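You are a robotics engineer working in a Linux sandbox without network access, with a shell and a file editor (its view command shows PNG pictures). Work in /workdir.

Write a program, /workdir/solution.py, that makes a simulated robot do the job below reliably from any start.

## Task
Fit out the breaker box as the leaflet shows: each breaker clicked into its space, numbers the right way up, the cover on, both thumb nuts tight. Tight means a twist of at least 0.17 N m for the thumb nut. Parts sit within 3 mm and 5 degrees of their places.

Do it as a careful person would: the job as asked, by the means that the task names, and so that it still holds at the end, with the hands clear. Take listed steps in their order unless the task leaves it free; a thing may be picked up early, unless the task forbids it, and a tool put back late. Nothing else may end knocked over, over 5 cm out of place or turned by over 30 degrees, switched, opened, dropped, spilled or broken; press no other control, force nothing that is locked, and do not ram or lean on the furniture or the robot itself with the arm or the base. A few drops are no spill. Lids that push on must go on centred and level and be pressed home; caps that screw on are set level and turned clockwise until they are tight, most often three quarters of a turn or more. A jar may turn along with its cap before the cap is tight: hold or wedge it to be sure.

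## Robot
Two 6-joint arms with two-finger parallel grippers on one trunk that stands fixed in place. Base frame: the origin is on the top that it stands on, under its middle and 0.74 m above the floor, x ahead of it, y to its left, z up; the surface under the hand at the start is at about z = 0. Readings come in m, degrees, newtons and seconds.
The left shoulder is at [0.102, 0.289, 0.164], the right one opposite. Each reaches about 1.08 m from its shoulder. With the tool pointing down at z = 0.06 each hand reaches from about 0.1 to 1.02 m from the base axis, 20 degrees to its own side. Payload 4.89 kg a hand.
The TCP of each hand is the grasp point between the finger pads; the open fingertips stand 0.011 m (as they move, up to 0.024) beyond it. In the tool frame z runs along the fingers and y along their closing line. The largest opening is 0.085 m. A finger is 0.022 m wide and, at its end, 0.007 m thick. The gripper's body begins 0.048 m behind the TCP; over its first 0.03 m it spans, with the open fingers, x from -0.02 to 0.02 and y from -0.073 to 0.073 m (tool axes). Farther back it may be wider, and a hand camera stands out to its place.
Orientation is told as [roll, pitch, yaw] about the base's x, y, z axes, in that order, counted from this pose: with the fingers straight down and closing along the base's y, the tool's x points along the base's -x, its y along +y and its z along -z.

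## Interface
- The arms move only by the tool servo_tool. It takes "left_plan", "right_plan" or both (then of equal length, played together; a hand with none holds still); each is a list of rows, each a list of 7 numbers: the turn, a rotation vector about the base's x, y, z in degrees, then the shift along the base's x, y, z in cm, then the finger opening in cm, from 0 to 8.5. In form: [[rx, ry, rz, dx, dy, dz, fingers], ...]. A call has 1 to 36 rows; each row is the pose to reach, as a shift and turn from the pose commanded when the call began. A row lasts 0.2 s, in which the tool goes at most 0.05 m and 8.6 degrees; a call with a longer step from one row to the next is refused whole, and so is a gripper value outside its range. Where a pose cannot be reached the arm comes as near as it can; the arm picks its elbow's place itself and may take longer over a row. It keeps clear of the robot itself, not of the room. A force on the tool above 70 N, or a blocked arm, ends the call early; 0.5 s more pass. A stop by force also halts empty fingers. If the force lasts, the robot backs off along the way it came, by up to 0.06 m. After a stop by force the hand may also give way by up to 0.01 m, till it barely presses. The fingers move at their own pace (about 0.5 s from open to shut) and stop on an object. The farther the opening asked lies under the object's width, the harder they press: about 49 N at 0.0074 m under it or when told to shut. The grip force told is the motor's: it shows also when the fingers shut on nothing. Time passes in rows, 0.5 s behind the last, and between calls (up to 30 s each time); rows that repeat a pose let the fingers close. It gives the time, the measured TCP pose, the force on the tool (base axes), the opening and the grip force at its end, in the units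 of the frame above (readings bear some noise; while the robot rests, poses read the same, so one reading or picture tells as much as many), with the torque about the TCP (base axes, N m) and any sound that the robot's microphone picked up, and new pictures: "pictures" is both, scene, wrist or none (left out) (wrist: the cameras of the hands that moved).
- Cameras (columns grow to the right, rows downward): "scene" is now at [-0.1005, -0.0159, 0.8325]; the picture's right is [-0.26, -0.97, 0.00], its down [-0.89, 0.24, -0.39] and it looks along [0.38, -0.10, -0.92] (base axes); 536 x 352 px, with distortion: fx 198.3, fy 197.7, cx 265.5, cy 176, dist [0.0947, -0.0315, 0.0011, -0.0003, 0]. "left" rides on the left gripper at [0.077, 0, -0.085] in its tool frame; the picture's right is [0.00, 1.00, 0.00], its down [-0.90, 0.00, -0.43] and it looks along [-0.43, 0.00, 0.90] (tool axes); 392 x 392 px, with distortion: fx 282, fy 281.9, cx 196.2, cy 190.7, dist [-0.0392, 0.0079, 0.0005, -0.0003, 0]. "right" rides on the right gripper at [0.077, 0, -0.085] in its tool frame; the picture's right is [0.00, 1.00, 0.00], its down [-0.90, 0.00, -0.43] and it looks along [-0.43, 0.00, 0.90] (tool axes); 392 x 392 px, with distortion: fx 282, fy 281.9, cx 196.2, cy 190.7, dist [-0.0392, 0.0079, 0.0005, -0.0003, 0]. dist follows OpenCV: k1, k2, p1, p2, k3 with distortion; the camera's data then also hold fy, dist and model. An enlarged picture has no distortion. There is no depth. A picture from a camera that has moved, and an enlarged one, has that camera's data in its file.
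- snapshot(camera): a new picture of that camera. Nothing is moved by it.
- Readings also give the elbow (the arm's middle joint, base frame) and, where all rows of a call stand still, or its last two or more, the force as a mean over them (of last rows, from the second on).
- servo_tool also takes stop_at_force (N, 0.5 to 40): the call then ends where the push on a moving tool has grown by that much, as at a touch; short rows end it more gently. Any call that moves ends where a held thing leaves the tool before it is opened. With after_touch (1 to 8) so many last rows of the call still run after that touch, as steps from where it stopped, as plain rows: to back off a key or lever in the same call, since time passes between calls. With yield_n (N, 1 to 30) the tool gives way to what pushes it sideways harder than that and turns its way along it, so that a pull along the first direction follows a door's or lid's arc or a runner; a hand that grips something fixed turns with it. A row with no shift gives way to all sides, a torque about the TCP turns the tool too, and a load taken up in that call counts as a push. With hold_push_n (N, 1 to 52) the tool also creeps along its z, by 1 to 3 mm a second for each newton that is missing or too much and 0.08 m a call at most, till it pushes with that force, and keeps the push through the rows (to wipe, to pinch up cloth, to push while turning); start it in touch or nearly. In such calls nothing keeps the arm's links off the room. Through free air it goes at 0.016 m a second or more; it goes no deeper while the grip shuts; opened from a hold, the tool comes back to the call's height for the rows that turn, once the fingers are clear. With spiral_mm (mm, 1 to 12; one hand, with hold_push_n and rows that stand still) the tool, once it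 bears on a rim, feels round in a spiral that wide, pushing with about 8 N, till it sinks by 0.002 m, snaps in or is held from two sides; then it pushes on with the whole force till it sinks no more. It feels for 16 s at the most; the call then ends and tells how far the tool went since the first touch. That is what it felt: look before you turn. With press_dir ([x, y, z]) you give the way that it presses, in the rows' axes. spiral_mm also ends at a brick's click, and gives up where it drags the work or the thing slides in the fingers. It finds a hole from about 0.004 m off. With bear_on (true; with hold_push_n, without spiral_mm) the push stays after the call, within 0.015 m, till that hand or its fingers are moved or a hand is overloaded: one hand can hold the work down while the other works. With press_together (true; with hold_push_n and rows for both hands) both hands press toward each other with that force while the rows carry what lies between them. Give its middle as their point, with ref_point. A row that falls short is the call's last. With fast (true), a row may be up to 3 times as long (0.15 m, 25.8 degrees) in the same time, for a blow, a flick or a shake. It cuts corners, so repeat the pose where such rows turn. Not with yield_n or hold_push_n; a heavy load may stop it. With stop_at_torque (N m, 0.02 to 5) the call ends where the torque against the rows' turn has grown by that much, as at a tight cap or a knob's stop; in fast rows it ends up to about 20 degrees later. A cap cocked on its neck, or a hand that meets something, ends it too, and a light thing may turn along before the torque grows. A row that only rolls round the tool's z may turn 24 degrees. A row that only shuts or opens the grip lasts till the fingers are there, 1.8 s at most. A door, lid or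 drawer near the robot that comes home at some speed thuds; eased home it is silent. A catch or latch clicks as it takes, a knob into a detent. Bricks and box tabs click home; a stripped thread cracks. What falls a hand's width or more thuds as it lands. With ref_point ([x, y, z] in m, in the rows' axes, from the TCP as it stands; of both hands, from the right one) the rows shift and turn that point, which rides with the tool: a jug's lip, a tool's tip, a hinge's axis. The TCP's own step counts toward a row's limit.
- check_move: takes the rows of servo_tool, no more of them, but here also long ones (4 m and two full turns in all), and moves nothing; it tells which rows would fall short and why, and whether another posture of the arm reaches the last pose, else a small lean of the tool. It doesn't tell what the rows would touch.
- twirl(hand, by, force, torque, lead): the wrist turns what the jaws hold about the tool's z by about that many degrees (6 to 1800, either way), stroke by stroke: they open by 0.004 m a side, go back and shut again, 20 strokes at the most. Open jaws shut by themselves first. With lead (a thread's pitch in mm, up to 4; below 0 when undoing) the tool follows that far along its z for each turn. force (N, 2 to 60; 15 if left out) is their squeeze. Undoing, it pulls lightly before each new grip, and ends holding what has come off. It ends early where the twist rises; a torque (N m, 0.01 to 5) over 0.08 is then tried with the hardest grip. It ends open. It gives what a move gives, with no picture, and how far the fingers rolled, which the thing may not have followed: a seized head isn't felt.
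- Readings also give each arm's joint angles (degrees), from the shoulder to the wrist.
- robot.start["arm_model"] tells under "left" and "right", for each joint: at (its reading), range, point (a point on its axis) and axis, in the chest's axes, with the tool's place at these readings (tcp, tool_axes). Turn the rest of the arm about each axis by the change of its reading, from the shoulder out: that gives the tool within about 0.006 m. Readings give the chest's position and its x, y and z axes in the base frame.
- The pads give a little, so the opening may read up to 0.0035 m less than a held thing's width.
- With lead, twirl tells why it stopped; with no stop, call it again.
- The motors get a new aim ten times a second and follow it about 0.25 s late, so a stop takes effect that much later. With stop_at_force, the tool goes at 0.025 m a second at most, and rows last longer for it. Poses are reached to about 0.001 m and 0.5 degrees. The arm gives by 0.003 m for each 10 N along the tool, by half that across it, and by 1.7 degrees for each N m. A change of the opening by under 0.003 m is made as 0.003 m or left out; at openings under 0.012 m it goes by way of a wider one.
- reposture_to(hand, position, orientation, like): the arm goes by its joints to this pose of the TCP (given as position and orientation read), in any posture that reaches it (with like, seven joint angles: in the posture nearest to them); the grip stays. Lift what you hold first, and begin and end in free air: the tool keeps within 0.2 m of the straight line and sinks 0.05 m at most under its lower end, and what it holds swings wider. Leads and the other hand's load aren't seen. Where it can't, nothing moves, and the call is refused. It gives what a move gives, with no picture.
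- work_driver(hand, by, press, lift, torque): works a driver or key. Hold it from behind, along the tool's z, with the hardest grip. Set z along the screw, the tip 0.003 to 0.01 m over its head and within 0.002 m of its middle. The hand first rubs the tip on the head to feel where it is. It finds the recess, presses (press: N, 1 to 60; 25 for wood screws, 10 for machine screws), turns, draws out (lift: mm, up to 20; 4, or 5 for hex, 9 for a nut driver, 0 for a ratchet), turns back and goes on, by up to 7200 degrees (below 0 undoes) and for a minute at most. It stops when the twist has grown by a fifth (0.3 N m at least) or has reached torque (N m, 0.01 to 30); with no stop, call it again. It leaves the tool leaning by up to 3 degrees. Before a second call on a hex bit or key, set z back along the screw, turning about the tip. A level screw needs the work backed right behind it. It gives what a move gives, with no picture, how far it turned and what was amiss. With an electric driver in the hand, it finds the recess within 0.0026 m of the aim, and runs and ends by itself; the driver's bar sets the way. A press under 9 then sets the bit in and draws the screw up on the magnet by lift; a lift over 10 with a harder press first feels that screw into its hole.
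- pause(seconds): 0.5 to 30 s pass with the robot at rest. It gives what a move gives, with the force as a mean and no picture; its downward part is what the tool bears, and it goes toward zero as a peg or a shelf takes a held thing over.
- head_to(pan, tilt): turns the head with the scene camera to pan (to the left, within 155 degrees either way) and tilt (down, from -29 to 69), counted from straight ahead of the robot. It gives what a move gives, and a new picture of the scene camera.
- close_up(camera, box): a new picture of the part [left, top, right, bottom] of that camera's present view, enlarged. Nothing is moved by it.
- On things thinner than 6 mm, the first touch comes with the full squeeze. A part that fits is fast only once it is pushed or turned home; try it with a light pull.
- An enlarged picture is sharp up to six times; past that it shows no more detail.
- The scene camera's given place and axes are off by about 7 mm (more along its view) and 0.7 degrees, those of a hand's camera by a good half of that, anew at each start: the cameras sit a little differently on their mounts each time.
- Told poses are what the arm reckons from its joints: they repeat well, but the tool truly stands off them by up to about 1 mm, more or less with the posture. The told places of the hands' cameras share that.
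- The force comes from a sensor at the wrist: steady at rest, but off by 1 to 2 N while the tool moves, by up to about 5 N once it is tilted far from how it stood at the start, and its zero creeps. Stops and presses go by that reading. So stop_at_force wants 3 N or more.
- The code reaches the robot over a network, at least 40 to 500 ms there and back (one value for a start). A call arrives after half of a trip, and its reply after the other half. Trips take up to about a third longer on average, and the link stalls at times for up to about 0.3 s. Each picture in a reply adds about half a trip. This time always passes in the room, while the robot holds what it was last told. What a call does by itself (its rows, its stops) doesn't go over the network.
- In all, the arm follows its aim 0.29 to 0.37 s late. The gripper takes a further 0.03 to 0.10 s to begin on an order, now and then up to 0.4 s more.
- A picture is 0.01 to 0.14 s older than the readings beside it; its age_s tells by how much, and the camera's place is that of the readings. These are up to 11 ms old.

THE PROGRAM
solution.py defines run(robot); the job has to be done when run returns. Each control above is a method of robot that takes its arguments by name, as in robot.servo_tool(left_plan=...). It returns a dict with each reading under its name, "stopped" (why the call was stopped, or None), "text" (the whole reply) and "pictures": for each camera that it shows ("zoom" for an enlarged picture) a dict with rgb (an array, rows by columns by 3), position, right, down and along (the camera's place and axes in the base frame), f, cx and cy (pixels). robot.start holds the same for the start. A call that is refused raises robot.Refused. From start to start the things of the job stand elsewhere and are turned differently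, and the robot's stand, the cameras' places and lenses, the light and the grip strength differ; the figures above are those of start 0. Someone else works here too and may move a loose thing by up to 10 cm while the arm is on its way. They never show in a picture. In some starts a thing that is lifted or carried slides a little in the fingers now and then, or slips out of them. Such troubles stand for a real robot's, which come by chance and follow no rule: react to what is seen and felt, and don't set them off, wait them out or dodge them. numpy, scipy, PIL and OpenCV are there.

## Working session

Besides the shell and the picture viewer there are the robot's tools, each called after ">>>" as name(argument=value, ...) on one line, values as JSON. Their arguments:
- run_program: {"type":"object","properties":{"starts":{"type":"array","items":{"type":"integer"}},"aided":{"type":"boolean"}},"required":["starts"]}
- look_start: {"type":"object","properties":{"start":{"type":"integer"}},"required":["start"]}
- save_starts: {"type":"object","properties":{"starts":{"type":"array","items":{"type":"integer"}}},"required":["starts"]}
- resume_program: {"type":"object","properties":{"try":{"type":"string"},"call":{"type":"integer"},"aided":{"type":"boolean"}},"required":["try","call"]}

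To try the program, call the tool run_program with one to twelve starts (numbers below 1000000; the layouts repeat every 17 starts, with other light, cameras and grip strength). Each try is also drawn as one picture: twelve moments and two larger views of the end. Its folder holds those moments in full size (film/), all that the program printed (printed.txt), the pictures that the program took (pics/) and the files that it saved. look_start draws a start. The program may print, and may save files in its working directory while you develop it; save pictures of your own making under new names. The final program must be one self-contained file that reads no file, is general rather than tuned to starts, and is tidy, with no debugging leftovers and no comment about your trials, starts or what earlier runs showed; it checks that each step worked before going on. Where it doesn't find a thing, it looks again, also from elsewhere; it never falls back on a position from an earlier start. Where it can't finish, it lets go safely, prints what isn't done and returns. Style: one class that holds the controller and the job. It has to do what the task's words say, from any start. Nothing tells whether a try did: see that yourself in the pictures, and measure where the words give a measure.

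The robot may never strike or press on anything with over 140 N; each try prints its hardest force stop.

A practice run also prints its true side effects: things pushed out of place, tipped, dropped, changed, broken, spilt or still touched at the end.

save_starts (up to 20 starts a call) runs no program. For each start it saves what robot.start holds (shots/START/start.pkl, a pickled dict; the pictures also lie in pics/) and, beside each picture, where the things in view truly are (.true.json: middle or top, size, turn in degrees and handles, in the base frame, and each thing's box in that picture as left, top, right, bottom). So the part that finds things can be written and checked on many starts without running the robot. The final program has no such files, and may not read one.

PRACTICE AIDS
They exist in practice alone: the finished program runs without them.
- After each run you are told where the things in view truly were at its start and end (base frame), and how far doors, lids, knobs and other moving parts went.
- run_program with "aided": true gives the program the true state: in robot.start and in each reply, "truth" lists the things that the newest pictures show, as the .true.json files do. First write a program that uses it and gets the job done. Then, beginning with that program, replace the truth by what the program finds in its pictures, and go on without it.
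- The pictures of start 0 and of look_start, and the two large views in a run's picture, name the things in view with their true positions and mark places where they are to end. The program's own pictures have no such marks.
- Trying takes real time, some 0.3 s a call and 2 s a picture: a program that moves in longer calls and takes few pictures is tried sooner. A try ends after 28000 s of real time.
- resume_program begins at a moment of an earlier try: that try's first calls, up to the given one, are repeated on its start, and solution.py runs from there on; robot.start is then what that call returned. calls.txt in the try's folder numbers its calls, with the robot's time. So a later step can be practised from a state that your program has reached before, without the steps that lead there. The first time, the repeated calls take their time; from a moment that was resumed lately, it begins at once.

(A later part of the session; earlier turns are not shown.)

```bash
cd /workdir && cat src/10_core.py
```

```text
"""Fits out a breaker box: seven breakers, the cover and two thumb nuts.

Lengths are in metres unless a name or comment says mm; poses are 4 x 4 matrices in the base frame.
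A solid is a rounded cuboid, kept as one row: centre (3), axes (9), half sizes (3), radius (1).
"""
import itertools
from types import SimpleNamespace as Record

import cv2
import numpy as np
from scipy.spatial.transform import Rotation


class BreakerBoxJob:
    """The controller of the two arms, their cameras' geometry, and the job itself."""

    TOOL_DOWN = np.diag([-1.0, 1.0, -1.0, 1.0])
    CAMERA_MOUNT = np.array([[0, -0.90273, -0.43021, 0.077], [1, 0, 0, 0],
                             [0, -0.43021, 0.90273, -0.085], [0, 0, 0, 1]])
    WIDE = 0.085
    ROW_STEP, ROW_TURN, ROWS_PER_CALL = 0.047, 8.2, 34
    TRAVEL_GAP, SELF_GAP = 0.018, 0.012
    TINTS = ("wood", "grey", "dark", "light", "red", "yellow", "blue", "copper", "brass")
    SPACES = (("ground-fault", -88.9), ("single", -63.5), ("double", -25.4), ("ground-fault", 12.7),
              ("single", 38.1), ("single", 63.5), ("ground-fault", 88.9))

    def __init__(self, robot):
        self.robot = robot
        self.state = robot.start
        self.random = np.random.default_rng(0)
        self.arms = [self.make_arm(name) for name in ("left", "right")]
        self.things = []
        self.table = self.blocks([(-2000, 2000, -2000, 2000, -100, 0)])
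        self.furniture = self.blocks([(500, 900, -700, -150, 400, 520), (455, 900, -1000, -560, 0, 1200),
                                      (-600, 900, -1400, -1020, 0, 1200)])
        self.mast = np.array([self.capsule((0, 0, 0), (0, 0, 0.12), 0.05), *self.blocks([(-40, 60, -25, 25, 90, 170)]),
                              self.capsule((-0.03, 0, 0.16), (-0.15, 0, 0.72), 0.035),
                              self.capsule((-0.15, 0, 0.76), (-0.12, 0, 0.87), 0.08)])
        self.setup()

    # ------------------------------------------------------------------ geometry

    @staticmethod
    def frame(shift=(0, 0, 0), turn=(0, 0, 0)):
        """A pose from a shift and a rotation vector in degrees."""
        pose = np.eye(4)
        pose[:3, :3] = cv2.Rodrigues(np.radians(np.array(turn, float)))[0]
        pose[:3, 3] = shift
        return pose

    @staticmethod
    def carry(pose, points):
        return points @ pose[:3, :3].T + pose[:3, 3]

    @staticmethod
    def shifted(pose, shift):
        moved = pose.copy()
        moved[:3, 3] += shift
        return moved

    @staticmethod
    def difference(first, second):
        """The shift and the turn (a rotation vector in degrees) that lead from one pose to another."""
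        turn = Rotation.from_matrix(second[:3, :3] @ first[:3, :3].T).as_rotvec(degrees=True)
        return second[:3, 3] - first[:3, 3], turn

    @staticmethod
    def apart(first, second):
        """The distance and the angle in degrees between two poses."""
        cosine = (np.sum(first[:3, :3] * second[:3, :3]) - 1) / 2
        return np.linalg.norm(first[:3, 3] - second[:3, 3]), np.degrees(np.arccos(min(1.0, max(-1.0, cosine))))

    @staticmethod
    def cross(a, b):
        return a[..., [1, 2, 0]] * b[..., [2, 0, 1]] - a[..., [2, 0, 1]] * b[..., [1, 2, 0]]

    @staticmethod
    def unit(vectors):
        return vectors / (np.linalg.norm(vectors, axis=-1, keepdims=True) + 1e-12)

    @staticmethod
    def blocks(extents):
        """Solids from (x0, x1, y0, y1, z0, z1) in mm."""
        ends = np.array(extents, float).reshape(-1, 3, 2) / 1000
        axes = np.tile(np.eye(3).ravel(), (len(ends), 1))
        return np.column_stack([ends.mean(2), axes, abs(ends[:, :, 1] - ends[:, :, 0]) / 2, np.zeros(len(ends))])

    @staticmethod
    def capsule(start, end, radius):
        half = (np.array(end, float) - start) / 2
        length = np.sqrt(half @ half)
        x, y, z = half / length
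        flat = np.hypot(x, y)
        c, s = (x / flat, y / flat) if flat > 1e-6 else (1.0, 0.0)
        return np.array([*(start + half), -s, -z * c, x, c, -z * s, y, 0, flat, z, 0, 0, length, radius])

    def placed(self, pose, solids):
        axes = (pose[:3, :3] @ solids[:, 3:12].reshape(-1, 3, 3)).reshape(-1, 9)
        return np.column_stack([self.carry(pose, solids[:, :3]), axes, solids[:, 12:]])

    def gap(self, first, second, enough=0.04):
        """The least distance between two sets of solids, told up to `enough`; below zero they overlap."""
        turns = second[:, 3:12].reshape(-1, 3, 3)
        local = (first[None, :, :3] - second[:, None, :3]) @ turns
        coarse = np.linalg.norm(np.maximum(abs(local) - second[:, None, 12:15], 0), axis=2)
        j, i = np.nonzero(coarse - second[:, 15:] - np.linalg.norm(first[:, 12:15], axis=1) - first[:, 15] < enough)
        if not len(i):
            return enough
        axes = np.swapaxes(first[i, 3:12].reshape(-1, 3, 3), 1, 2) @ turns[j]
        centre, own, other = local[j, i][:, None], first[i, None, 12:15], second[j, None, 12:15]
        back = np.swapaxes(axes, 1, 2)
        point = centre
        for _ in range(4):
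            point = centre + np.clip((np.clip(point, -other, other) - centre) @ back, -own, own) @ axes
        crossed = self.cross(axes[:, :, None], np.eye(3)).reshape(-1, 9, 3)
        ways = self.unit(np.concatenate([np.broadcast_to(np.eye(3), axes.shape), axes, crossed,
                                         point - np.clip(point, -other, other)], axis=1))
        spread = (abs(ways @ back) * own).sum(2) + (abs(ways) * other).sum(2)
        spans = np.where(spread > 0, abs((ways * centre).sum(2)) - spread, -1.0)
        return min(enough, (spans.max(1) - first[i, 15] - second[j, 15]).min())

    # ------------------------------------------------------------------ the arms

    def make_arm(self, name):
        model = self.state["arm_model"][name]
        chest = np.array(self.state["chest position"])
        points, axes = np.array(model["point"]) + chest, np.array(model["axis"])
        arm = Record(name=name, base=points[0], side=np.sign(axes[0, 2]), grip=self.WIDE, load=None,
                     mount=self.CAMERA_MOUNT.copy(), wood=None, calibrated=False)
        arm.upper = np.linalg.norm(np.cross(points[3] - points[1], axes[1]))
        arm.fore = np.linalg.norm(np.cross(points[4] - points[3], axes[1]))
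        arm.offsets = [(points[i] - points[0]) @ axes[1] for i in (1, 3, 5)]
        arm.wrist = abs((points[6] - points[5]) @ axes[5])
        arm.hand = (np.array(model["tcp"]) + chest - points[5]) @ np.array(model["tool_axes"])[2]
        arm.limits = np.radians(np.array(model["range"])[[0, 1, 3, 4, 5, 6]] + [3, -3])
        arm.limits[2, 0], arm.limits[4] = np.radians(20), np.radians([22, 158])
        arm.aim = self.tool(arm)
        return arm

    def reading(self, arm, name):
        return np.array(self.state[f"{arm.name}_{name}"])

    def tool(self, arm):
        pose = self.frame(self.reading(arm, "position"))
        pose[:3, :3] = Rotation.from_euler("xyz", self.reading(arm, "orientation"), degrees=True).as_matrix()
        return pose @ self.TOOL_DOWN

    def angles(self, arm):
        return np.radians(self.reading(arm, "joint angles")[[0, 1, 3, 4, 5, 6]])

    def other(self, arm):
        return self.arms[arm is self.arms[0]]

    def forward(self, arm, angles):
        """The tool's pose, and the arm's skeleton: its sideways axis, the elbow and the two wrist points."""
        heading = arm.side * angles[0]
        out = np.array([np.cos(heading), np.sin(heading), 0])
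        across, up = np.array([-out[1], out[0], 0]), np.array([0, 0, 1.0])
        leans = (angles[1], angles[1] + angles[2], angles[1] + angles[2] - angles[3] + np.pi / 2)
        upper, fore, wrist = (np.cos(lean) * up + np.sin(lean) * out for lean in leans)
        elbow = arm.base + arm.upper * upper
        knuckle = elbow + arm.fore * fore
        centre = knuckle + arm.offsets[2] * across + arm.wrist * wrist
        z = np.sin(angles[4]) * self.cross(across, wrist) + arm.side * np.cos(angles[4]) * across
        x = -np.cos(angles[5]) * wrist - np.sin(arm.side * angles[5]) * self.cross(z, wrist)
        pose = np.eye(4)
        pose[:3] = np.column_stack([x, self.cross(z, x), z, centre + arm.hand * z])
        return pose, (across, elbow, knuckle, centre)

    def inverse(self, arm, pose):
        """The joint angles for a tool pose, elbow up and clear of limits and singular postures, or None."""
        z = pose[:3, 2]
        centre = pose[:3, 3] - arm.hand * z - arm.base
        radius = np.hypot(centre[0], centre[1])
        if radius < np.hypot(arm.offsets[2], 0.09):
            return None
        heading = np.arctan2(centre[1], centre[0]) - np.arcsin(arm.offsets[2] / radius)
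        out = np.array([np.cos(heading), np.sin(heading), 0])
        across = np.array([-out[1], out[0], 0])
        wrist = self.unit(self.cross(z, across))
        knuckle = centre - arm.wrist * wrist
        reach, height = knuckle @ out, knuckle[2]
        cosine = (reach ** 2 + height ** 2 - arm.upper ** 2 - arm.fore ** 2) / (2 * arm.upper * arm.fore)
        if abs(cosine) > 1:
            return None
        elbow = np.arccos(cosine)
        shoulder = np.arctan2(reach, height) - np.arctan2(arm.fore * np.sin(elbow), arm.upper + arm.fore * cosine)
        lean = np.arctan2(-wrist[2], wrist @ out) + np.pi / 2
        angles = np.array([arm.side * ((heading + np.pi) % (2 * np.pi) - np.pi), shoulder, elbow,
                           shoulder + elbow + np.pi / 2 - lean,
                           np.arctan2(z @ self.cross(across, wrist), arm.side * z @ across),
                           arm.side * np.arctan2(-pose[:3, 0] @ self.cross(z, wrist), -pose[:3, 0] @ wrist)])
        return angles if ((angles > arm.limits[:, 0]) & (angles < arm.limits[:, 1])).all() else None

    def links(self, arm, angles):
        """The tool's pose and the arm's solids: column, shoulder, upper arm, elbow, forearm and four at the wrist."""
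        pose, (across, elbow, knuckle, centre) = self.forward(arm, angles)
        inward, z = across * arm.side, pose[:3, 2]
        upper, middle, outer = (offset * across for offset in arm.offsets)
        return pose, np.array([
            self.capsule(arm.base * [1, 1, 0], arm.base + [0, 0, 0.02], 0.065),
            self.capsule(arm.base + 0.04 * inward, arm.base + 0.16 * inward, 0.06),
            self.capsule(arm.base + upper, elbow + upper, 0.052),
            self.capsule(elbow + 0.03 * inward, elbow + 0.15 * inward, 0.06),
            self.capsule(elbow + middle, knuckle + middle, 0.04),
            self.capsule(knuckle - 0.015 * inward, knuckle + outer, 0.042),
            self.capsule(knuckle + outer, centre, 0.042),
            self.capsule(centre - 0.02 * z, centre + 0.1 * z, 0.042),
            self.capsule(centre + 0.1 * z, centre + 0.14 * z, 0.043)])

    @staticmethod
    def fingertip(opening):
        """How far the fingertips stand beyond the TCP at this opening."""
        return 0.011 + np.sqrt(0.05715 ** 2 - (opening / 2 - 0.005) ** 2) - 0.04313

    def gripper(self, opening):
        """The fingers, their linkage and the camera as solids in the tool's frame."""
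        half, tip = opening * 500, self.fingertip(opening) * 1000
        finger = [(-11, 11, half, half + 7.5, tip - 38, tip), (-11, 11, half, half + 14, tip - 40, tip - 20),
                  (-19, 19, half, half + 22, tip - 55, tip - 37), (-14, 14, half, half + 31, tip - 62, tip - 44),
                  (-19, 19, 0, max(half + 31, 52), -70, -46)]
        mirrored = [(a, b, -c, -d, e, f) for a, b, c, d, e, f in finger]
        return self.blocks(finger + mirrored + [(-20, 20, -73, 73, -100, -60), (30, 105, -25, 25, -125, -70)])

    def obstacles(self, *without):
        """The solids of the table, the furniture and all known things but those named or held."""
        left_out = [*without, *(arm.load.thing for arm in self.arms if arm.load)]
        return np.vstack([self.table, self.furniture] + [
            self.placed(thing.pose, thing.model.solids) for thing in self.things
            if not any(thing is other for other in left_out)])

    def body(self, arm, angles=None):
        pose, links = self.links(arm, self.angles(arm) if angles is None else angles)
        return np.vstack([links, self.placed(pose, self.gripper(self.WIDE))])

    def parked_body(self, arm):
        return self.body(arm, self.parking(arm))

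    def room(self, arm, angles, opening, obstacles, held=None, neighbour=None):
        """The gaps of a posture: of hand and load from the obstacles, and of the arm from them and from the robot."""
        pose, links = self.links(arm, angles)
        hand = self.placed(pose, self.gripper(opening))
        if held is not None:
            hand = np.vstack([hand, self.placed(pose, held)])
        neighbour = self.body(self.other(arm)) if neighbour is None else neighbour
        own = min(self.gap(links[1:], obstacles),
                  self.gap(np.vstack([links[1:], hand]), np.vstack([self.mast, neighbour])),
                  self.gap(np.vstack([links[5:], hand]), links[:3]), self.gap(np.vstack([links[8:], hand]), links[3:5]))
        return self.gap(hand, obstacles), own

    def parking(self, arm):
        """The posture in which an arm waits behind the work, out of the other's way."""
        return np.radians([-155, -27, 122, 95, 90, 0])

    # ------------------------------------------------------------------ moving

    def call(self, name, **arguments):
        reply = getattr(self.robot, name)(**arguments)
        if "left_position" in reply:
            self.state = reply
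        return reply

    def play(self, arm, poses, **options):
        """Sends tool poses as rows. Tells why the arm ended early, or None if it came through."""
        while poses:
            rows = []
            for pose in poses[:self.ROWS_PER_CALL]:
                shift, turn = self.difference(arm.aim, pose)
                if np.linalg.norm(turn) > 168:
                    break
                rows.append([float(value) for value in (*turn, *(shift * 100), arm.grip * 100)])
            reply = self.call("servo_tool", **{f"{arm.name}_plan": rows}, **options)
            arm.aim, poses = poses[len(rows) - 1], poses[len(rows):]
            if reply["stopped"] or "out of reach" in reply["text"]:
                arm.aim = self.tool(arm)
                return reply["stopped"] or "out of reach"
        return None

    def line(self, start, goal, step):
        shift, turn = self.difference(start, goal)
        count = int(max(np.linalg.norm(shift) / step, np.linalg.norm(turn) / self.ROW_TURN)) + 1
        rotation = self.shifted(start, -start[:3, 3])
        return [self.frame(start[:3, 3] + shift * part, turn * part) @ rotation
                for part in np.arange(1, count + 1) / count]

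    def slide(self, arm, goal, step=0.03, **options):
        """Moves the tool along a straight line."""
        return self.play(arm, self.line(arm.aim, goal, step) + [goal], **options)

    def set_grip(self, arm, opening):
        arm.grip = min(self.WIDE, max(0.0, opening))
        self.play(arm, [arm.aim] * 2)

    def sweep(self, arm, start, goal):
        """Postures along a straight joint move, each no more than a row from the one before."""
        count = int(np.degrees(abs(goal - start).max()) / self.ROW_TURN) + 1
        while True:
            postures = np.linspace(start, goal, count + 1)
            poses = [self.forward(arm, angles)[0] for angles in postures]
            excess = (np.array([self.apart(*pair) for pair in zip(poses, poses[1:])])
                      / (self.ROW_STEP, self.ROW_TURN)).max()
            if excess <= 1:
                return list(zip(postures[1:], poses[1:]))
            count = int(count * excess) + 1

    def route(self, arm, goal):
        """Postures to pass on a free way to the goal posture, or None."""
        obstacles, neighbour = self.obstacles(), self.body(self.other(arm))
        held = self.placed(arm.load.pose, arm.load.thing.model.solids) if arm.load else None
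        opening = float(self.reading(arm, "opening")) if arm.load else arm.grip
        start = self.angles(arm)

        def gaps(angles):
            return np.array(self.room(arm, angles, opening, obstacles, held, neighbour))

        def free(first, second):
            needed = np.minimum((self.TRAVEL_GAP, self.SELF_GAP), np.minimum(gaps(first), gaps(second)) - 0.002)
            postures = np.linspace(first, second, int(np.degrees(abs(second - first).max()) / 3) + 3)[1:-1]
            return all((gaps(angles) >= needed).all() for angles in self.random.permutation(postures))

        def raised(angles, height):
            return self.inverse(arm, self.shifted(self.forward(arm, angles)[0], (0, 0, height)))

        def stray(angles):
            guess = raised(angles + self.random.normal(0, (0.3, 0.1, 0.1, 0.2, 0.2, 0.5)), self.random.uniform(0, 0.2))
            return guess if guess is not None and gaps(guess).min() > self.TRAVEL_GAP else angles

        tucked = self.parking(arm) * [0, 1, 1, 1, 1, 1]
        lifts = [(0, 0), (0.05, 0), (0, 0.05), (0.05, 0.05), (0.12, 0.12)]
        simple = ([raised(start, up) if up else start, *middle, raised(goal, down) if down else goal]
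                  for middle in ([], [tucked]) for up, down in lifts)
        strays = ([stray(start), *[tucked][:attempt % 2], stray(goal)] for attempt in range(150))
        for stops in itertools.chain(simple, strays):
            if any(angles is None for angles in stops):
                continue
            way = [start] + [angles for angles in stops if angles is not start and angles is not goal] + [goal]
            if all(gaps(angles).min() > 0 for angles in way[1:-1]) and all(map(free, way, way[1:])):
                return way
        return None

    def travel(self, arm, goal):
        """Takes the arm through free air to a posture; the other arm is parked first."""
        other = self.other(arm)
        if goal is not None and not self.parked(other) and not np.allclose(goal, self.parking(arm)):
            self.park(other)
        way = None if goal is None else self.route(arm, goal)
        if way is None:
            raise RuntimeError(f"the {arm.name} arm has no free way")
        poses = []
        for first, second in zip(way, way[1:]):
            poses += [pose for _, pose in self.sweep(arm, first, second)]
            poses.append(poses[-1])
        arm.aim = self.tool(arm) if self.apart(arm.aim, self.tool(arm))[0] > 0.003 else arm.aim
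        stop = self.play(arm, self.line(arm.aim, poses[0], self.ROW_STEP) + poses[1:])
        if stop:
            raise RuntimeError(f"the {arm.name} arm stopped on its way: {stop}")

    def parked(self, arm):
        return abs(self.angles(arm) - self.parking(arm)).max() < 0.1

    def park(self, arm):
        if not self.parked(arm):
            self.travel(arm, self.parking(arm))

    def draw_in(self, arm):
        """Pulls a hand straight back toward its own base, over things that have not been seen yet."""
        out = (arm.aim[:3, 3] - arm.base) * [1, 1, 0]
        back = self.unit(out) * max(0.0, np.linalg.norm(out) - 0.33)
        self.slide(arm, self.shifted(arm.aim, -back + [0, 0, max(0.0, 0.29 - arm.aim[2, 3])]), step=0.04)
```

```bash
cd /workdir && cat src/20_models.py src/30_look.py src/40_fit.py
```

```text
    # ------------------------------------------------------------------ models of the parts (mm)

    @staticmethod
    def rectangle(x0, x1, y0, y1):
        return [(x0, y0), (x1, y0), (x1, y1), (x0, y1)]

    @staticmethod
    def circle(x, y, radius, sides=12):
        angles = np.arange(sides) * 2 * np.pi / sides
        return list(np.column_stack([x + radius * np.cos(angles), y + radius * np.sin(angles)]))

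    def prism(self, outline, low, high, axis=2, bevel=0.0, parts="tsb", shine=0):
        """Edges of an extruded counter-clockwise outline: its top, sides and bottom.

        An edge is a row of: start, end, the normals of its two faces, its bevel, and how much
        lighter its inside is known to be. A flat outline with only a top is a print on a face.
        """
        order = np.roll([0, 1, 2], axis + 1)
        corners, up = np.array(outline, float), np.array([0, 0, 1.0])
        steps = self.unit(np.roll(corners, -1, 0) - corners)
        normals = np.column_stack([steps[:, 1], -steps[:, 0], np.zeros(len(steps))])
        edges = []
        for i, (a, b) in enumerate(zip(corners, np.roll(corners, -1, 0))):
            convex = self.cross(normals[i - 1], normals[i])[2] > 0
            choices = {"t": ((*a, high), (*b, high), up, normals[i] if high > low else up, bevel),
                       "s": ((*a, low), (*a, high), normals[i - 1], normals[i], bevel * convex),
                       "b": ((*b, low), (*a, low), -up, normals[i], bevel)}
            for part in parts:
                edges.append([*np.array(choices[part][:4])[:, order].ravel(), choices[part][4], shine])
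        return edges

    def patch(self, tint, xs, ys, zs, normal=(0, 0, 1), weight=1.0):
        """Spots of one colour on a grid: place, normal, colour and weight."""
        return [[*point, *normal, self.TINTS.index(tint), weight] for point in itertools.product(xs, ys, zs)]

    def model(self, blocks, edges, spots, spacing):
        """A model with its edges cut into marks: place, direction, two normals, bevel and shine."""
        marks = []
        for edge in np.array(edges, float):
            way = edge[3:6] - edge[:3]
            count = int(np.linalg.norm(way) / spacing) + 1
            marks += [[*(edge[:3] + way * part) / 1000, *self.unit(way), *edge[6:12], edge[12] / 1000, edge[13]]
                      for part in np.arange(1, count + 1) / (count + 1)]
        spots = np.array(spots, float) / [1000, 1000, 1000, 1, 1, 1, 1, 1]
        return Record(solids=self.blocks(blocks), marks=np.array(marks), spots=spots)

    def breaker_model(self, half, body, lever):
        side = [(-38, 0), (38, 0), (38, 45), (22, 45), (22, 60), (-22, 60), (-22, 45), (-38, 45)]
        toggle = half - 6.6
        edges = (self.prism(side, -half, half, axis=0, bevel=0.9)
                 + self.prism(self.rectangle(-toggle, toggle, -3.5, 7), 60, 69, bevel=0.9, parts="ts")
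                 + self.prism(self.rectangle(-9, 9, -18.5, -9.5), 60, 60, parts="t", shine=1))
        across = (4 - half, half - 4)
        spots = (self.patch(body, across, (-33, 33), [45]) + self.patch(body, across, [-5, 10], [60], weight=0.5)
                 + self.patch(body, across, (-30, 0, 30), [0], (0, 0, -1))
                 + self.patch(lever, [0], [2], [69], weight=2))
        for way in (-1, 1):
            spots += (self.patch(body, [way * half], (-33, 0, 33), (5, 40), (way, 0, 0))
                      + self.patch(body, [way * half], (-17, 17), [55], (way, 0, 0))
                      + self.patch(body, across, [way * 38], (6, 39), (0, way, 0))
                      + self.patch(lever, [way * toggle], [2], [65], (way, 0, 0), weight=2)
                      + self.patch(lever, [0], [1.75 + way * 5.25], [65], (0, way, 0)))
        blocks = [(-half, half, -38, 38, 0, 45), (-half, half, -22, 22, 45, 60), (-toggle, toggle, -3.5, 7, 60, 69)]
        return self.model(blocks, edges, spots, 3.5)

    def box_model(self):
        edges = (self.prism(self.rectangle(-125, 125, -85, 85), 0, 55)
                 + self.prism(self.rectangle(-122, 122, -82, 82)[::-1], 3, 55, parts="t"))
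        spots = self.patch("copper", np.arange(-76.2, 77, 25.4), [16], [11], weight=2)
        for _, x in self.SPACES:
            edges += self.prism(self.rectangle(x - 10, x + 10, -26, -10), 11, 11, parts="t", shine=1)
            spots += self.patch("light", [x], [-18], [11], weight=2)
        spots += self.patch("grey", (-115, -60, 0, 60, 115), (-75, 75), [55])
        blocks = [(-125, 125, -85, 85, 0, 11)]
        for way in (-1, 1):
            blocks += [(122 * way, 125 * way, -85, 85, 0, 55), (-125, 125, 82 * way, 85 * way, 0, 55),
                       (-104, 104, 38.3 * way, 45 * way, 0, 27), (-5, 5, 63 * way, 73 * way, 0, 55),
                       (-3, 3, 65 * way, 71 * way, 55, 67)]
        return self.model(blocks, edges, spots, 5)

    def cover_model(self):
        edges = (self.prism(self.rectangle(-125, 125, -85, 85), 0, 2, parts="t")
                 + self.prism(self.rectangle(-102.4, 102.4, -22.9, 22.9)[::-1], 0, 2, parts="t"))
        spots = (self.patch("grey", (-115, -60, 0, 60, 115), (-78, -30, 30, 78), [2])
                 + self.patch("wood", (-95, 0, 95), (-8, 8), [0]))
        blocks = []
        for way in (-1, 1):
            edges += (self.prism(self.rectangle(60 * way - 25, 60 * way + 25, 55 * way - 11, 55 * way + 11), 2, 2,
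                                 parts="t")
                      + self.prism(self.circle(0, 68 * way, 4.3), 2, 2, parts="t")
                      + self.prism(self.rectangle(123.5 * way - 1.5, 123.5 * way + 1.5, -30, 30), 2, 26, parts="t"))
            spots += self.patch("red", 60 * way + np.array([-22, 22]), [55 * way + 6], [2])
            blocks += [(-125, 125, 22.9 * way, 85 * way, 0, 2), (102.4 * way, 125 * way, -85, 85, 0, 2),
                       (122 * way, 125 * way, -30, 30, 0, 26)]
        return self.model(blocks, edges, spots, 5)

    def nut_model(self):
        edges = (self.prism(self.circle(0, 0, 12.55, 24), 0, 16, bevel=0.8, parts="tb")
                 + self.prism(self.circle(0, 0, 3.2), 16, 16, parts="t", shine=-1))
        spots = self.patch("dark", [0], [0], [16])
        for x, y in self.circle(0, 0, 1, 8):
            spots += self.patch("brass", [8.5 * x], [8.5 * y], [16]) + self.patch("brass", [12.5 * x], [12.5 * y],
                                                                                  [7], (x, y, 0), 0.5)
        return self.model([(-11, 11, -11, 11, 0, 16)], edges, spots, 4)

    def leaflet_model(self):
        """The leaflet in a frame that leans with its face: x across, y up the face from its lower edge."""
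        edges = self.prism(self.rectangle(-210, 210, 0, 297), 0, 0, parts="t", shine=1)
        spots = self.patch("light", np.linspace(-200, 200, 5), (8, 140, 245), [0])
        return self.model([(-210, 210, 0, 300, -10, 0), (-210, 210, 0, 220, -160, 0)], edges, spots, 12)

    def joined(self, parts):
        """One model from (pose, model) pairs."""
        def moved(pose, rows, directions):
            rows = rows.copy()
            rows[:, :3] = self.carry(pose, rows[:, :3])
            for k in directions:
                rows[:, k:k + 3] = rows[:, k:k + 3] @ pose[:3, :3].T
            return rows
        return Record(solids=np.vstack([self.placed(pose, model.solids) for pose, model in parts]),
                      marks=np.vstack([moved(pose, model.marks, (3, 6, 9)) for pose, model in parts]),
                      spots=np.vstack([moved(pose, model.spots, (3,)) for pose, model in parts]))

    def setup(self):
        self.models = {"double": self.breaker_model(25.1, "dark", "red"),
                       "ground-fault": self.breaker_model(12.4, "light", "yellow"),
                       "single": self.breaker_model(12.4, "dark", "blue"), "box": self.box_model(),
                       "cover": self.cover_model(), "nut": self.nut_model(), "leaflet": self.leaflet_model()}
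        self.head = Record(name="scene", mount=np.eye(4), wood=None)

    def add(self, kind, pose):
        thing = Record(kind=kind, model=self.models[kind], pose=pose, done=False)
        self.things.append(thing)
        return thing

    # ------------------------------------------------------------------ taking pictures

    def picture(self, camera, around=None):
        """A view from a hand's or the head's camera, enlarged to the given points if there are any."""
        lens = self.robot.start["pictures"][camera.name]
        size = np.array(lens["rgb"].shape[1::-1])
        low, high = np.zeros(2), size
        if around is not None:
            whole = Record(camera=camera, holder=self.holder(camera), focal=lens["f"], centre=(lens["cx"], lens["cy"]))
            pixels = self.project(whole, around)[0]
            half = np.minimum(1, max((np.ptp(pixels, axis=0) / size).max(), 1 / 6)) * size / 2
            middle = np.clip((pixels.min(0) + pixels.max(0)) / 2, half, size - half)
            low, high = middle - half, middle + half
        shot = self.call("close_up", camera=camera.name, box=[round(v) for v in (*low, *high)])["pictures"]["zoom"]
        view = Record(camera=camera, holder=self.holder(camera), focal=shot["f"], centre=(shot["cx"], shot["cy"]),
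                      rgb=shot["rgb"], robot=np.vstack([self.mast[:-1]] + [self.body(arm) for arm in self.arms
                                                                           if arm is not camera]))
        if camera is not self.head:
            fingers = self.gripper(float(self.reading(camera, "opening")))[:-1]
            view.robot = np.vstack([view.robot, self.links(camera, self.angles(camera))[1][:5],
                                    self.placed(view.holder, fingers)])
        return self.develop(view)

    def develop(self, view):
        """Adds the picture's tones, for edges, and its colours as told from those of the wooden top."""
        rgb = cv2.GaussianBlur(view.rgb.astype(np.float32), (0, 0), 0.7)
        view.size = np.array(rgb.shape[1::-1])
        view.tone = np.sqrt(rgb + 6) @ np.array([[0.3, 1.2, -0.6], [0.45, 0, 1.2], [0.25, -1.2, -0.6]], np.float32)
        red, green, blue = np.log(rgb + 8).transpose(2, 0, 1)
        light, warm, yellow = (red + green + blue) / 3, red - blue, 2 * green - red - blue
        lit = light > np.log(60)
        if view.camera.wood is None:
            wood = lit & (abs(warm - np.percentile(warm[lit], 80)) < 0.12)
            view.camera.wood = [np.median(channel[wood]) for channel in (light, warm, yellow)]
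        warm, yellow = warm - view.camera.wood[1], yellow - view.camera.wood[2]
        wood = lit & (abs(warm) < 0.1)
        light = light - (np.median(light[wood]) if wood.mean() > 0.1 else view.camera.wood[0])
        view.colours = np.dstack([0.6 * light, warm, 0.7 * yellow])
        grey = (-warm - 0.17) / 0.1
        tints = {"wood": (0.17 - abs(warm)) / 0.1, "grey": grey,
                 "dark": np.maximum(np.minimum(grey, (-light - 0.25) / 0.2), (-light - 0.75) / 0.3),
                 "light": np.minimum((-warm - 0.12) / 0.1, (light + 0.6) / 0.25),
                 "red": (-yellow - 0.25) / 0.15, "yellow": np.minimum(yellow - 0.2, warm - 0.15) / 0.15,
                 "blue": (-warm - 0.6) / 0.15, "copper": (warm - 0.15) / 0.15,
                 "brass": np.minimum(yellow - 0.12, warm - 0.1) / 0.08}
        view.tints = np.clip(np.dstack([tints[name] for name in self.TINTS]), -1, 1)
        return view

    def holder(self, camera):
        """The pose of what carries a camera."""
        return self.head.pose if camera is self.head else self.tool(camera)

    def turn_head(self, pan, tilt):
        shot = self.call("head_to", pan=pan, tilt=tilt)["pictures"]["scene"]
        self.head.pose = np.eye(4)
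        self.head.pose[:3] = np.column_stack([shot[key] for key in ("right", "down", "along", "position")])

    @staticmethod
    def eye(view):
        return view.holder @ view.camera.mount

    def project(self, view, points):
        """Pixels and depths of points in the base frame."""
        eye = self.eye(view)
        local = (points - eye[:3, 3]) @ eye[:3, :3]
        depth = np.maximum(local[..., 2], 1e-3)
        return view.focal * local[..., :2] / depth[..., None] + view.centre, depth

    @staticmethod
    def sample(image, pixels):
        """An image's values between its pixels; zero outside."""
        grid = pixels.astype(np.float32).reshape(len(pixels), -1, 2)
        values = cv2.remap(image, grid, None, cv2.INTER_LINEAR)
        return values.reshape(pixels.shape[:-1] + image.shape[2:])

    @staticmethod
    def hidden(eye, points, solids, margin):
        """Which points have one of the solids, grown by the margin, between them and the eye."""
        turns = solids[:, 3:12].reshape(-1, 3, 3)
        start = (points[None] - solids[:, None, :3]) @ turns
        way = (eye - solids[:, None, :3]) @ turns - start + 1e-12
        half = (solids[:, 12:15] + solids[:, 15:] * [1, 1, 0.7] + margin)[:, None]
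        near, far = (-np.sign(way) * half - start) / way, (np.sign(way) * half - start) / way
        miss = abs(start[..., 0] * way[..., 1] - start[..., 1] * way[..., 0]) / np.hypot(way[..., 0], way[..., 1])
        beside_round = (solids[:, 15:] > 0) & (miss > half[..., 0])
        return ((np.maximum(near.max(2), 0) < np.minimum(far.min(2), 1)) & ~beside_round).any(0)

    def viewpoint(self, arm, target, distance, earlier=(), sight_angle=30, tool_angle=0):
        """The nearest free posture that shows the target, from another side than the earlier views."""
        now, obstacles, neighbour = self.angles(arm), self.obstacles(), self.parked_body(self.other(arm))
        choices = []
        for yaw, tilt in itertools.product(range(0, 360, 20), itertools.product((0, 25, -25), (-10, 3, 22), [0])):
            pose = self.frame(turn=(0, 0, yaw)) @ self.frame(turn=tilt) @ self.TOOL_DOWN
            eye = pose @ arm.mount
            sight = self.unit(eye[:3, :3] @ (0, -0.08, 1))
            pose[:3, 3] = target - distance * sight - eye[:3, 3]
            fresh = all(sight @ self.unit(target - self.eye(view)[:3, 3])
                        < np.cos(np.radians(sight_angle)) and self.apart(pose, view.holder)[1] > tool_angle
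                        for view in earlier)
            angles = self.inverse(arm, pose) if fresh else None
            if angles is not None:
                lean = np.degrees(np.arccos(-sight[2]))
                choices.append((np.linalg.norm(angles - now) + abs(lean - 24) / 30, angles, sight))
        for _, angles, sight in sorted(choices, key=lambda choice: choice[0]):
            beam = self.capsule(target - 0.05 * sight, target - (distance - 0.05) * sight, 0.015)[None]
            robot = np.vstack([self.mast, neighbour, self.links(arm, angles)[1][:5]])
            if (min(self.room(arm, angles, self.WIDE, obstacles, neighbour=neighbour)) > 0.025
                    and self.gap(beam, robot) > 0):
                return angles
        return None

    def look(self, arm, target, distance, count, earlier=(), **wishes):
        """Views of a point from as many sides as asked for and as can be had."""
        views = []
        for _ in range(count):
            angles = self.viewpoint(arm, np.array(target), distance, [*earlier, *views], **wishes)
            if angles is not None:
                arm.grip = self.WIDE
                self.travel(arm, angles)
                views.append(self.picture(arm))
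        return views

    # ------------------------------------------------------------------ fitting models to pictures

    def visible_marks(self, model, pose, view, others):
        """The model's marks that a view shows, each put on the side of its bevel that draws the edge."""
        marks, eye = model.marks, self.eye(view)[:3, 3]
        points = self.carry(pose, marks[:, :3])
        toward = self.unit(eye - points) @ pose[:3, :3]
        first, second = (marks[:, 6:9] * toward).sum(1), (marks[:, 9:12] * toward).sum(1)
        pixels = self.project(view, points)[0]
        shown = (np.maximum(first, second) > 0.1) & (pixels > 4).all(1) & (pixels < view.size - 5).all(1)
        shown &= abs((marks[:, 3:6] * toward).sum(1)) < 0.93
        for solids, margin in ((self.placed(pose, model.solids), -0.0004), (others, 0.0005), (view.robot, 0.002)):
            shown[shown] = ~self.hidden(eye, points[shown], solids, margin)
        share = np.where(np.minimum(first, second) > 0.15, 0.5, (first > second) == (first + second > 0))[:, None]
        marks = marks.copy()
        marks[:, :3] -= marks[:, 12:13] * (share * marks[:, 6:9] + (1 - share) * marks[:, 9:12])
        return marks[shown]

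    def match(self, marks, pose, view, reach):
        """For each mark: the nearest clear edge across it within reach, the way across, and its weight."""
        points = self.carry(pose, marks[:, :3])
        pixels, depth = self.project(view, points)
        along = self.unit(self.project(view, points + 1e-4 * marks[:, 3:6] @ pose[:3, :3].T)[0] - pixels)
        across = along[:, ::-1] * [1, -1]
        span = max(2.0, reach * view.focal / np.median(depth))
        offsets = np.arange(-np.ceil(span) - 1, np.ceil(span) + 1.1, 0.5)
        grid = (pixels[:, None, None] + offsets[:, None, None] * across[:, None, None]
                + np.array([[-1.5], [0], [1.5]]) * along[:, None, None])
        tones = self.sample(view.tone, grid).mean(2)
        slopes = tones[:, 2:] - tones[:, :-2]
        strength = np.linalg.norm(slopes, axis=2)
        left, middle, right = strength[:, :-2], strength[:, 1:-1], strength[:, 2:]
        peaks = (middle >= left) & (middle > right) & (slopes[:, 1:-1, 0] * marks[:, 13:] >= 0)
        merit = peaks * middle / (middle + 0.2 * span) * np.exp(-(offsets[2:-2] / span) ** 2)
        best = (np.arange(len(marks)), merit.argmax(1))
        left, middle, right = left[best], middle[best], right[best]
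        found = offsets[2:-2][best[1]] + 0.25 * (left - right) / np.minimum(left + right - 2 * middle, -1e-6)
        weight = peaks[best] * np.clip((middle - 0.08) / 0.25, 0, 1)
        return pixels + np.clip(found, -span - 1, span + 1)[:, None] * across, across, weight, span

    def fit(self, model, pose, views, spread, reaches, others=None, camera=None):
        """Moves a model onto the edges in the views; with a camera given, its mount is adjusted too.

        `spread` is how far off the pose may be: mm along and degrees about the base's axes.
        Gives the pose, the share of its marks that lie on an edge, and how many marks were seen.
        """
        others = self.table if others is None else others
        pivot = model.marks[:, :3].mean(0)
        start = pose @ self.frame(pivot)
        firmness = np.r_[spread, [5, 5, 5, 0.7, 0.7, 0.7] if camera else [1e-6] * 6] ** -2.0
        scale = np.tile(np.repeat([0.001, np.pi / 180], 3), 2)
        nominal = np.eye(4) if camera in (None, self.head) else self.CAMERA_MOUNT
        support, count = 0.0, 0
        for step, reach in enumerate(reaches):
            if step % 3 == 0:
                shown = [(view, self.visible_marks(model, pose, view, others)) for view in views]
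                shown = [(view, marks) for view, marks in shown if len(marks)]
            matches = [self.match(marks, pose, view, reach / 1000) for view, marks in shown]
            for _ in range(3):
                centre = pose @ self.frame(pivot)
                shift, turn = self.difference(start, centre)
                slip, twist = self.difference(np.eye(4), np.linalg.inv(nominal) @ (camera.mount if camera else nominal))
                normal = np.diag(firmness)
                pull = -firmness * np.r_[shift * 1000, turn, slip * 1000, twist]
                support, count = 0.0, 0
                for (view, marks), (found, across, weight, span) in zip(shown, matches):
                    eye, points = self.eye(view), self.carry(pose, marks[:, :3])
                    local = (points - eye[:3, 3]) @ eye[:3, :3]
                    flat = local[:, :2] / local[:, 2:]
                    error = ((view.focal * flat + view.centre - found) * across).sum(1)
                    slope = np.column_stack([across, -(across * flat).sum(1)]) * view.focal / local[:, 2:]
                    push = slope @ eye[:3, :3].T
                    rows = np.hstack([push, self.cross(points - centre[:3, 3], push),
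                                      (view.camera is camera) * np.hstack([-slope, self.cross(slope, local)])]) * scale
                    trust = weight / (1 + (error / max(0.6, span / 4)) ** 2)
                    normal += rows.T @ (rows * trust[:, None])
                    pull -= rows.T @ (error * trust)
                    tolerance = np.maximum(1.0, 0.0007 * view.focal / local[:, 2])
                    support, count = support + (weight * (abs(error) < tolerance)).sum(), count + len(marks)
                change = np.linalg.solve(normal, pull)
                pose = (self.frame(centre[:3, 3] + change[:3] / 1000, change[3:6])
                        @ self.shifted(pose, -centre[:3, 3]))
                if camera:
                    camera.mount = camera.mount @ self.frame(change[6:9] / 1000, change[9:])
        return pose, support / max(count, 1), count

    def evidence(self, view, known, blur):
        """Maps of a view's colours and edge directions, blank where the robot or a known thing is in the way."""
        eye = self.eye(view)
        pixels = np.dstack(np.meshgrid(*(np.arange(1, size, 3) for size in view.size)))
        rays = np.dstack([(pixels - view.centre) / view.focal, np.ones(pixels.shape[:2])]) @ eye[:3, :3].T
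        ground = (eye[:3, 3] + rays * (0.012 - eye[2, 3]) / np.minimum(rays[..., 2:], -0.05)).reshape(-1, 3)
        covered = self.hidden(eye[:3, 3], ground, np.vstack([view.robot, known]), 0.001).reshape(pixels.shape[:2])
        clear = cv2.resize((~covered).astype(np.float32), tuple(view.size))[..., None]
        width = blur * view.focal / eye[2, 3]
        smooth = cv2.GaussianBlur(view.colours, (0, 0), max(0.5, width / 3))
        down, right = np.gradient(smooth, axis=(0, 1))
        twice = np.dstack([(right ** 2 - down ** 2).sum(2), 2 * (right * down).sum(2)])
        edges = twice / (np.linalg.norm(twice, axis=2, keepdims=True) + (0.1 / max(2.0, width)) ** 2)
        return view.tints * clear, cv2.GaussianBlur(edges, (0, 0), width / 1.5) * (0.3 + 0.7 * clear)

    def rate(self, model, poses, view, maps, marks=None):
        """How well each of many poses agrees with a view's colours or, given marks, with its edges."""
        into = (np.linalg.inv(self.eye(view)) @ poses).astype(np.float32)
        turns, shifts = np.swapaxes(into[:, :3, :3], 1, 2), into[:, None, :3, 3]
        rows = (model.spots if marks is None else marks).astype(np.float32)
        local = rows[:, :3] @ turns + shifts
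        flat = local[..., :2] / np.maximum(local[..., 2:], 1e-3)
        pixels = np.clip(flat * np.float32(view.focal) + np.float32(view.centre) + 0.5, -1, view.size).astype(int)
        inside = ((pixels >= 0) & (pixels < view.size)).all(2)
        u, v = np.minimum(pixels, view.size - 1).transpose(2, 0, 1)
        toward = -self.unit(shifts @ into[:, :3, :3])[:, 0]
        if marks is None:
            weight = np.maximum(toward @ rows[:, 3:6].T, 0) * rows[:, 7]
            value = maps[0][v, u, rows[:, 6].astype(int)]
        else:
            weight = np.maximum(toward @ rows[:, 6:9].T, toward @ rows[:, 9:12].T).clip(0, 0.6)
            way = rows[:, 3:6] @ turns
            x, y = self.unit(way[..., :2] - flat * way[..., 2:]).transpose(2, 0, 1)
            value = maps[1][v, u, 0] * (y * y - x * x) - 2 * maps[1][v, u, 1] * x * y
        return (value * weight * inside).sum(1) / (weight.sum(1) + 1e-6)

    def search(self, model, views, maps, rests, area, step, yaws):
        """Poses of a model resting in an area (x0, x1, y0, y1), best first, with their scores."""
        def total(poses, marks=None):
            parts = np.array_split(poses, len(poses) // 4000 + 1)
            return sum(np.concatenate([self.rate(model, part, view, chart, marks) for part in parts])
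                       for view, chart in zip(views, maps)) / len(views)

        def spread(turns, cells):
            poses = np.tile(np.array(turns), (len(cells), 1, 1, 1))
            poses[:, :, :2, 3] += cells[:, None]
            return poses.reshape(-1, 4, 4)

        cells = np.dstack(np.meshgrid(np.arange(*area[:2], step), np.arange(*area[2:], step))).reshape(-1, 2)
        turns = [self.frame(turn=(0, 0, yaw)) @ rest for rest in rests for yaw in yaws]
        if len(cells) * len(turns) > 400000:
            promise = total(spread(turns[::len(turns) // 8 + 1], cells)).reshape(len(cells), -1).max(1)
            cells = cells[np.argsort(-promise)[:400000 // len(turns)]]
        poses = spread(turns, cells)
        scores = total(poses)
        best = np.argsort(-scores)[:12000]
        scores = scores[best] + 1.5 * total(poses[best], model.marks[::max(1, len(model.marks) // 110)])
        order = np.argsort(-scores)
        return poses[best][order], scores[order]
```

```bash
cd /workdir && cat hooks.py off.py build.py tmp/t_data.py tmp/e_box.py mont.py
```

```text
import pickle, time, traceback
np.set_printoptions(precision=4, suppress=True, linewidth=200)
LOG=open('log.txt','w')
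def log(*a): print(*a,file=LOG,flush=True)
class Dev(BreakerBoxJob):
    nview=0; truth={}
    def call(self,name,**k):
        r=super().call(name,**k)
        e=[l for l in r['text'].split('\n') if not l.startswith(("left_","right_","chest","head","time_s","truth")) and "joints allow" not in l and l.strip()]
        if r.get('stopped') or (e and name not in('close_up','head_to','snapshot')): log('   *',r.get('time_s'),name,r.get('stopped'),e)
        if r.get('truth') and name in('close_up','head_to','snapshot'): self.truth=r['truth']
        return r
    def picture(self,camera,around=None):
        v=super().picture(camera,around); self.nview+=1; v.id=self.nview
        d=dict(camera=camera.name,mount=camera.mount,holder=v.holder,focal=v.focal,centre=v.centre,rgb=v.rgb,robot=v.robot,truth=self.truth,time=self.state['time_s'],
               things=[(t.kind,t.pose,t.done) for t in self.things])
        pickle.dump(d,open('v%03d.pkl'%v.id,'wb'))
        return v
import pickle,numpy as np,time,glob,cv2,importlib,sys
from job import *
np.set_printoptions(precision=3,suppress=True,linewidth=200)
def mk(start=0):
    class R: pass
    R.start=pickle.load(open(f'/workdir/shots/{start%17}/start.pkl','rb'))
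    j=BreakerBoxJob(R); j.state=dict(j.state)
    for a in j.arms: setq(j,a,j.parking(a))
    return j
def setq(j,a,q,opening=0.085):
    T=j.forward(a,q)[0]; d=np.degrees(q)
    j.state[a.name+'_joint angles']=[d[0],d[1],0,*d[2:]]; j.state[a.name+'_position']=T[:3,3]
    j.state[a.name+'_orientation']=Rotation.from_matrix((T@j.TOOL_DOWN)[:3,:3]).as_euler('xyz',degrees=True); a.aim=T; j.state[a.name+'_opening']=opening
def view(j,run,i,mount=False):
    d=pickle.load(open(f'{run}/v{i:03d}.pkl','rb'))
    cam={'left':j.arms[0],'right':j.arms[1],'scene':j.head}[d['camera']]
    if mount: cam.mount=d['mount']
    d['robot']=np.vstack([j.mast[:-1],d['robot'][3:]]) if d['robot'][2,2]>0.8 else d['robot']
    v=Record(camera=cam,holder=d['holder'],focal=d['focal'],centre=d['centre'],rgb=d['rgb'],robot=d['robot'],truth=d['truth'],id=i,things=d['things'])
    return j.develop(v)
sys.path.insert(0,'/workdir/tmp')
from mv import tile
def draw(j,v,items,sc=2,others=None):
    im=cv2.resize(v.rgb[:,:,::-1],None,fx=sc,fy=sc,interpolation=cv2.INTER_CUBIC); im=(255*(im/255.)**0.8).astype(np.uint8)
    for k,(m,p) in enumerate(items):
        o=np.vstack([j.table]+[j.placed(q,n.solids) for i,(n,q) in enumerate(items) if i!=k])
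        mk_=j.visible_marks(m,p,v,o)
        for u in j.project(v,j.carry(p,mk_[:,:3]))[0]: cv2.circle(im,tuple(np.round(((u+.5)*sc-.5)*8).astype(int)),8,[(0,255,0),(0,0,255),(255,0,255),(255,255,0),(0,255,255),(255,80,0),(0,140,255)][k%7],-1,cv2.LINE_AA,3)
    return im
def yaw(p): return np.degrees(np.arctan2(p[1,0],p[0,0]))
def truth(run,n): return [t for t in pickle.load(open(run+'/truth.pkl','rb')) if t['name'].endswith(n)]
# build.py [dev file]: concatenates src parts into solution.py (dev build appends hooks)
import sys,glob
src=''.join(open(f).read() for f in sorted(glob.glob('/workdir/src/[0-9]*.py')))
open('/workdir/job.py','w').write(src)
if len(sys.argv)>1:
    src+='\n\n'+open('/workdir/hooks.py').read()+'\n\n'+open(sys.argv[1]).read()
open('/workdir/solution.py','w').write(src)
print(len(src.split('\n')),'lines')
def run(robot):
    j=Dev(robot); t0=time.time()
    for a in j.arms: j.draw_in(a)
    for a in j.arms: j.park(a)
    j.turn_head(0,66); tr=j.truth
    pickle.dump(tr,open('truth.pkl','wb'))
    G=lambda n:[t for t in tr if t['name'].endswith(n)]
    lf=[t for t in robot.start['truth'] if t['name']=='leaflet'][0]
    for (x0,x1,y0,y1) in [(0.05,0.7,-0.35,0.3),(0.05,0.52,0.0,0.52),(-0.03,0.47,-0.6,-0.1)]:
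        j.picture(j.head,np.array([(x,y,0) for x in (x0,x1) for y in (y0,y1)]))
    b=G('box')[0]; box=j.add('box',j.frame([*b['centre'][:2],0],(0,0,b['yaw'])))
    j.add('leaflet',j.frame([lf['centre'][0]-0.1,lf['centre'][1],0],(0,0,lf['yaw']))@j.frame(turn=(62,0,0)))
    c=G('cover')[0]; j.add('cover',j.frame([*c['centre'][:2],0.023],(0,0,c['yaw'])))
    for t in G(' breaker'): j.add('double',j.frame([*t['centre'][:2],0.009]))
    L,R=j.arms
    def look(tag,a,p,d,n,**k):
        try: vs=j.look(a,p,d,n,**k); log(tag,a.name,[v.id for v in vs],j.state['time_s'],round(time.time()-t0))
        except Exception as e: log(tag,'FAIL',e); print(tag,'FAIL',e)
    look('cover',R,[*c['centre'][:2],0.025],0.3,2)
    for n in G('nut'):
        look('nut',R,n['centre'],0.22,2)
    look('box',R,box.pose[:3,3]+[0,0,0.02],0.29,5,sight_angle=15,tool_angle=55)
    look('box',L,box.pose[:3,3]+[0,0,0.02],0.29,5,sight_angle=15,tool_angle=55)
    P=np.array([t['centre'] for t in G(' breaker')])
    look('survey',L,(P.min(0)+P.max(0))/2,0.38,3)
    for n in (G('double breaker')[0],G('single breaker')[1],G('fault breaker')[1]):
        look('brk',L,n['centre'],0.23,2)
import sys; sys.path.insert(0,'/workdir')
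from off import *
ims=[]
for run in sorted(glob.glob('runs/010_start*'),key=lambda r:int(r.split('start')[1])):
    s=int(run.split('start')[1])
    if s==11: continue
    j=mk(s); V=[view(j,run,i) for i in (1,2,3)]; t=time.time(); m=j.models['box']
    P,S=j.search(m,V[:1],[j.evidence(V[0],j.table,0.007)],[np.eye(4)],(0.1,0.5,-0.3,0.25),0.007,range(0,360,5))
    p,sup,n=j.fit(m,P[0],V[:1],(10,10,3,0.3,0.3,5),(8,5,3,2))
    tr=truth(run,'box')[0]; alt=[sc for q,sc in zip(P,S) if j.apart(q,P[0])[0]>0.03 or j.apart(q,P[0])[1]>20]
    o=f"{s} S {S[0]:.2f} alt {alt[0]:.2f} sup {sup:.2f} err {(p[:2,3]-tr['centre'][:2])*1000} {(yaw(p)-tr['yaw']+180)%360-180:.1f} t {time.time()-t:.1f}"
    for a,ids in ((j.arms[1],range(10,15)),(j.arms[0],range(15,20))):
        W=[view(j,run,i) for i in ids]; t=time.time(); q=p
        P,S=j.search(m,W,[j.evidence(w,j.table,0.008) for w in W],[j.shifted(p,-p[:3,3])],p[[0,0,1,1],3]+[-.025,.025,-.025,.025],0.003,range(-4,5,2)); q=P[0]
        q,sup,n=j.fit(m,q,W,(15,15,3,0.3,0.3,3),(11,9,7,5,4,3,2,1.5,1.5),camera=a)
        d=j.difference(np.eye(4),np.linalg.inv(j.CAMERA_MOUNT)@a.mount)
        o+=f"\n     {a.name} sup {sup:.2f} n {n} err {(q[:3,3]-[*tr['centre'][:2],0])*1000} tilt {np.degrees(q[:2,2])} yaw {(yaw(q)-tr['yaw']+180)%360-180:.2f} mount {d[0]*1000} {d[1]} t {time.time()-t:.1f}"
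        if s in(0,5,7): ims.append(draw(j,W[1],[(m,q)]))
    print(o)
tile(ims,3,'tmp/m.png',0.8)
import sys,cv2,numpy as np
# mont.py out cols scale files...
out,cols,sc=sys.argv[1],int(sys.argv[2]),float(sys.argv[3])
ims=[]
for f in sys.argv[4:]:
    im=cv2.imread(f)
    if im is None: continue
    im=cv2.resize(im,None,fx=sc,fy=sc,interpolation=cv2.INTER_CUBIC if sc>1 else cv2.INTER_AREA)
    cv2.putText(im,'/'.join(f.split('/')[-3:])[:-4].replace('runs/','').replace('/pics',''),(3,14),0,0.45,(0,255,255),1); ims.append(im)
h=max(i.shape[0] for i in ims);w=max(i.shape[1] for i in ims)
ims=[cv2.copyMakeBorder(i,0,h-i.shape[0],0,w-i.shape[1],0) for i in ims]
while len(ims)%cols: ims.append(ims[0]*0)
cv2.imwrite(out,np.vstack([np.hstack(ims[i:i+cols]) for i in range(0,len(ims),cols)]))
```

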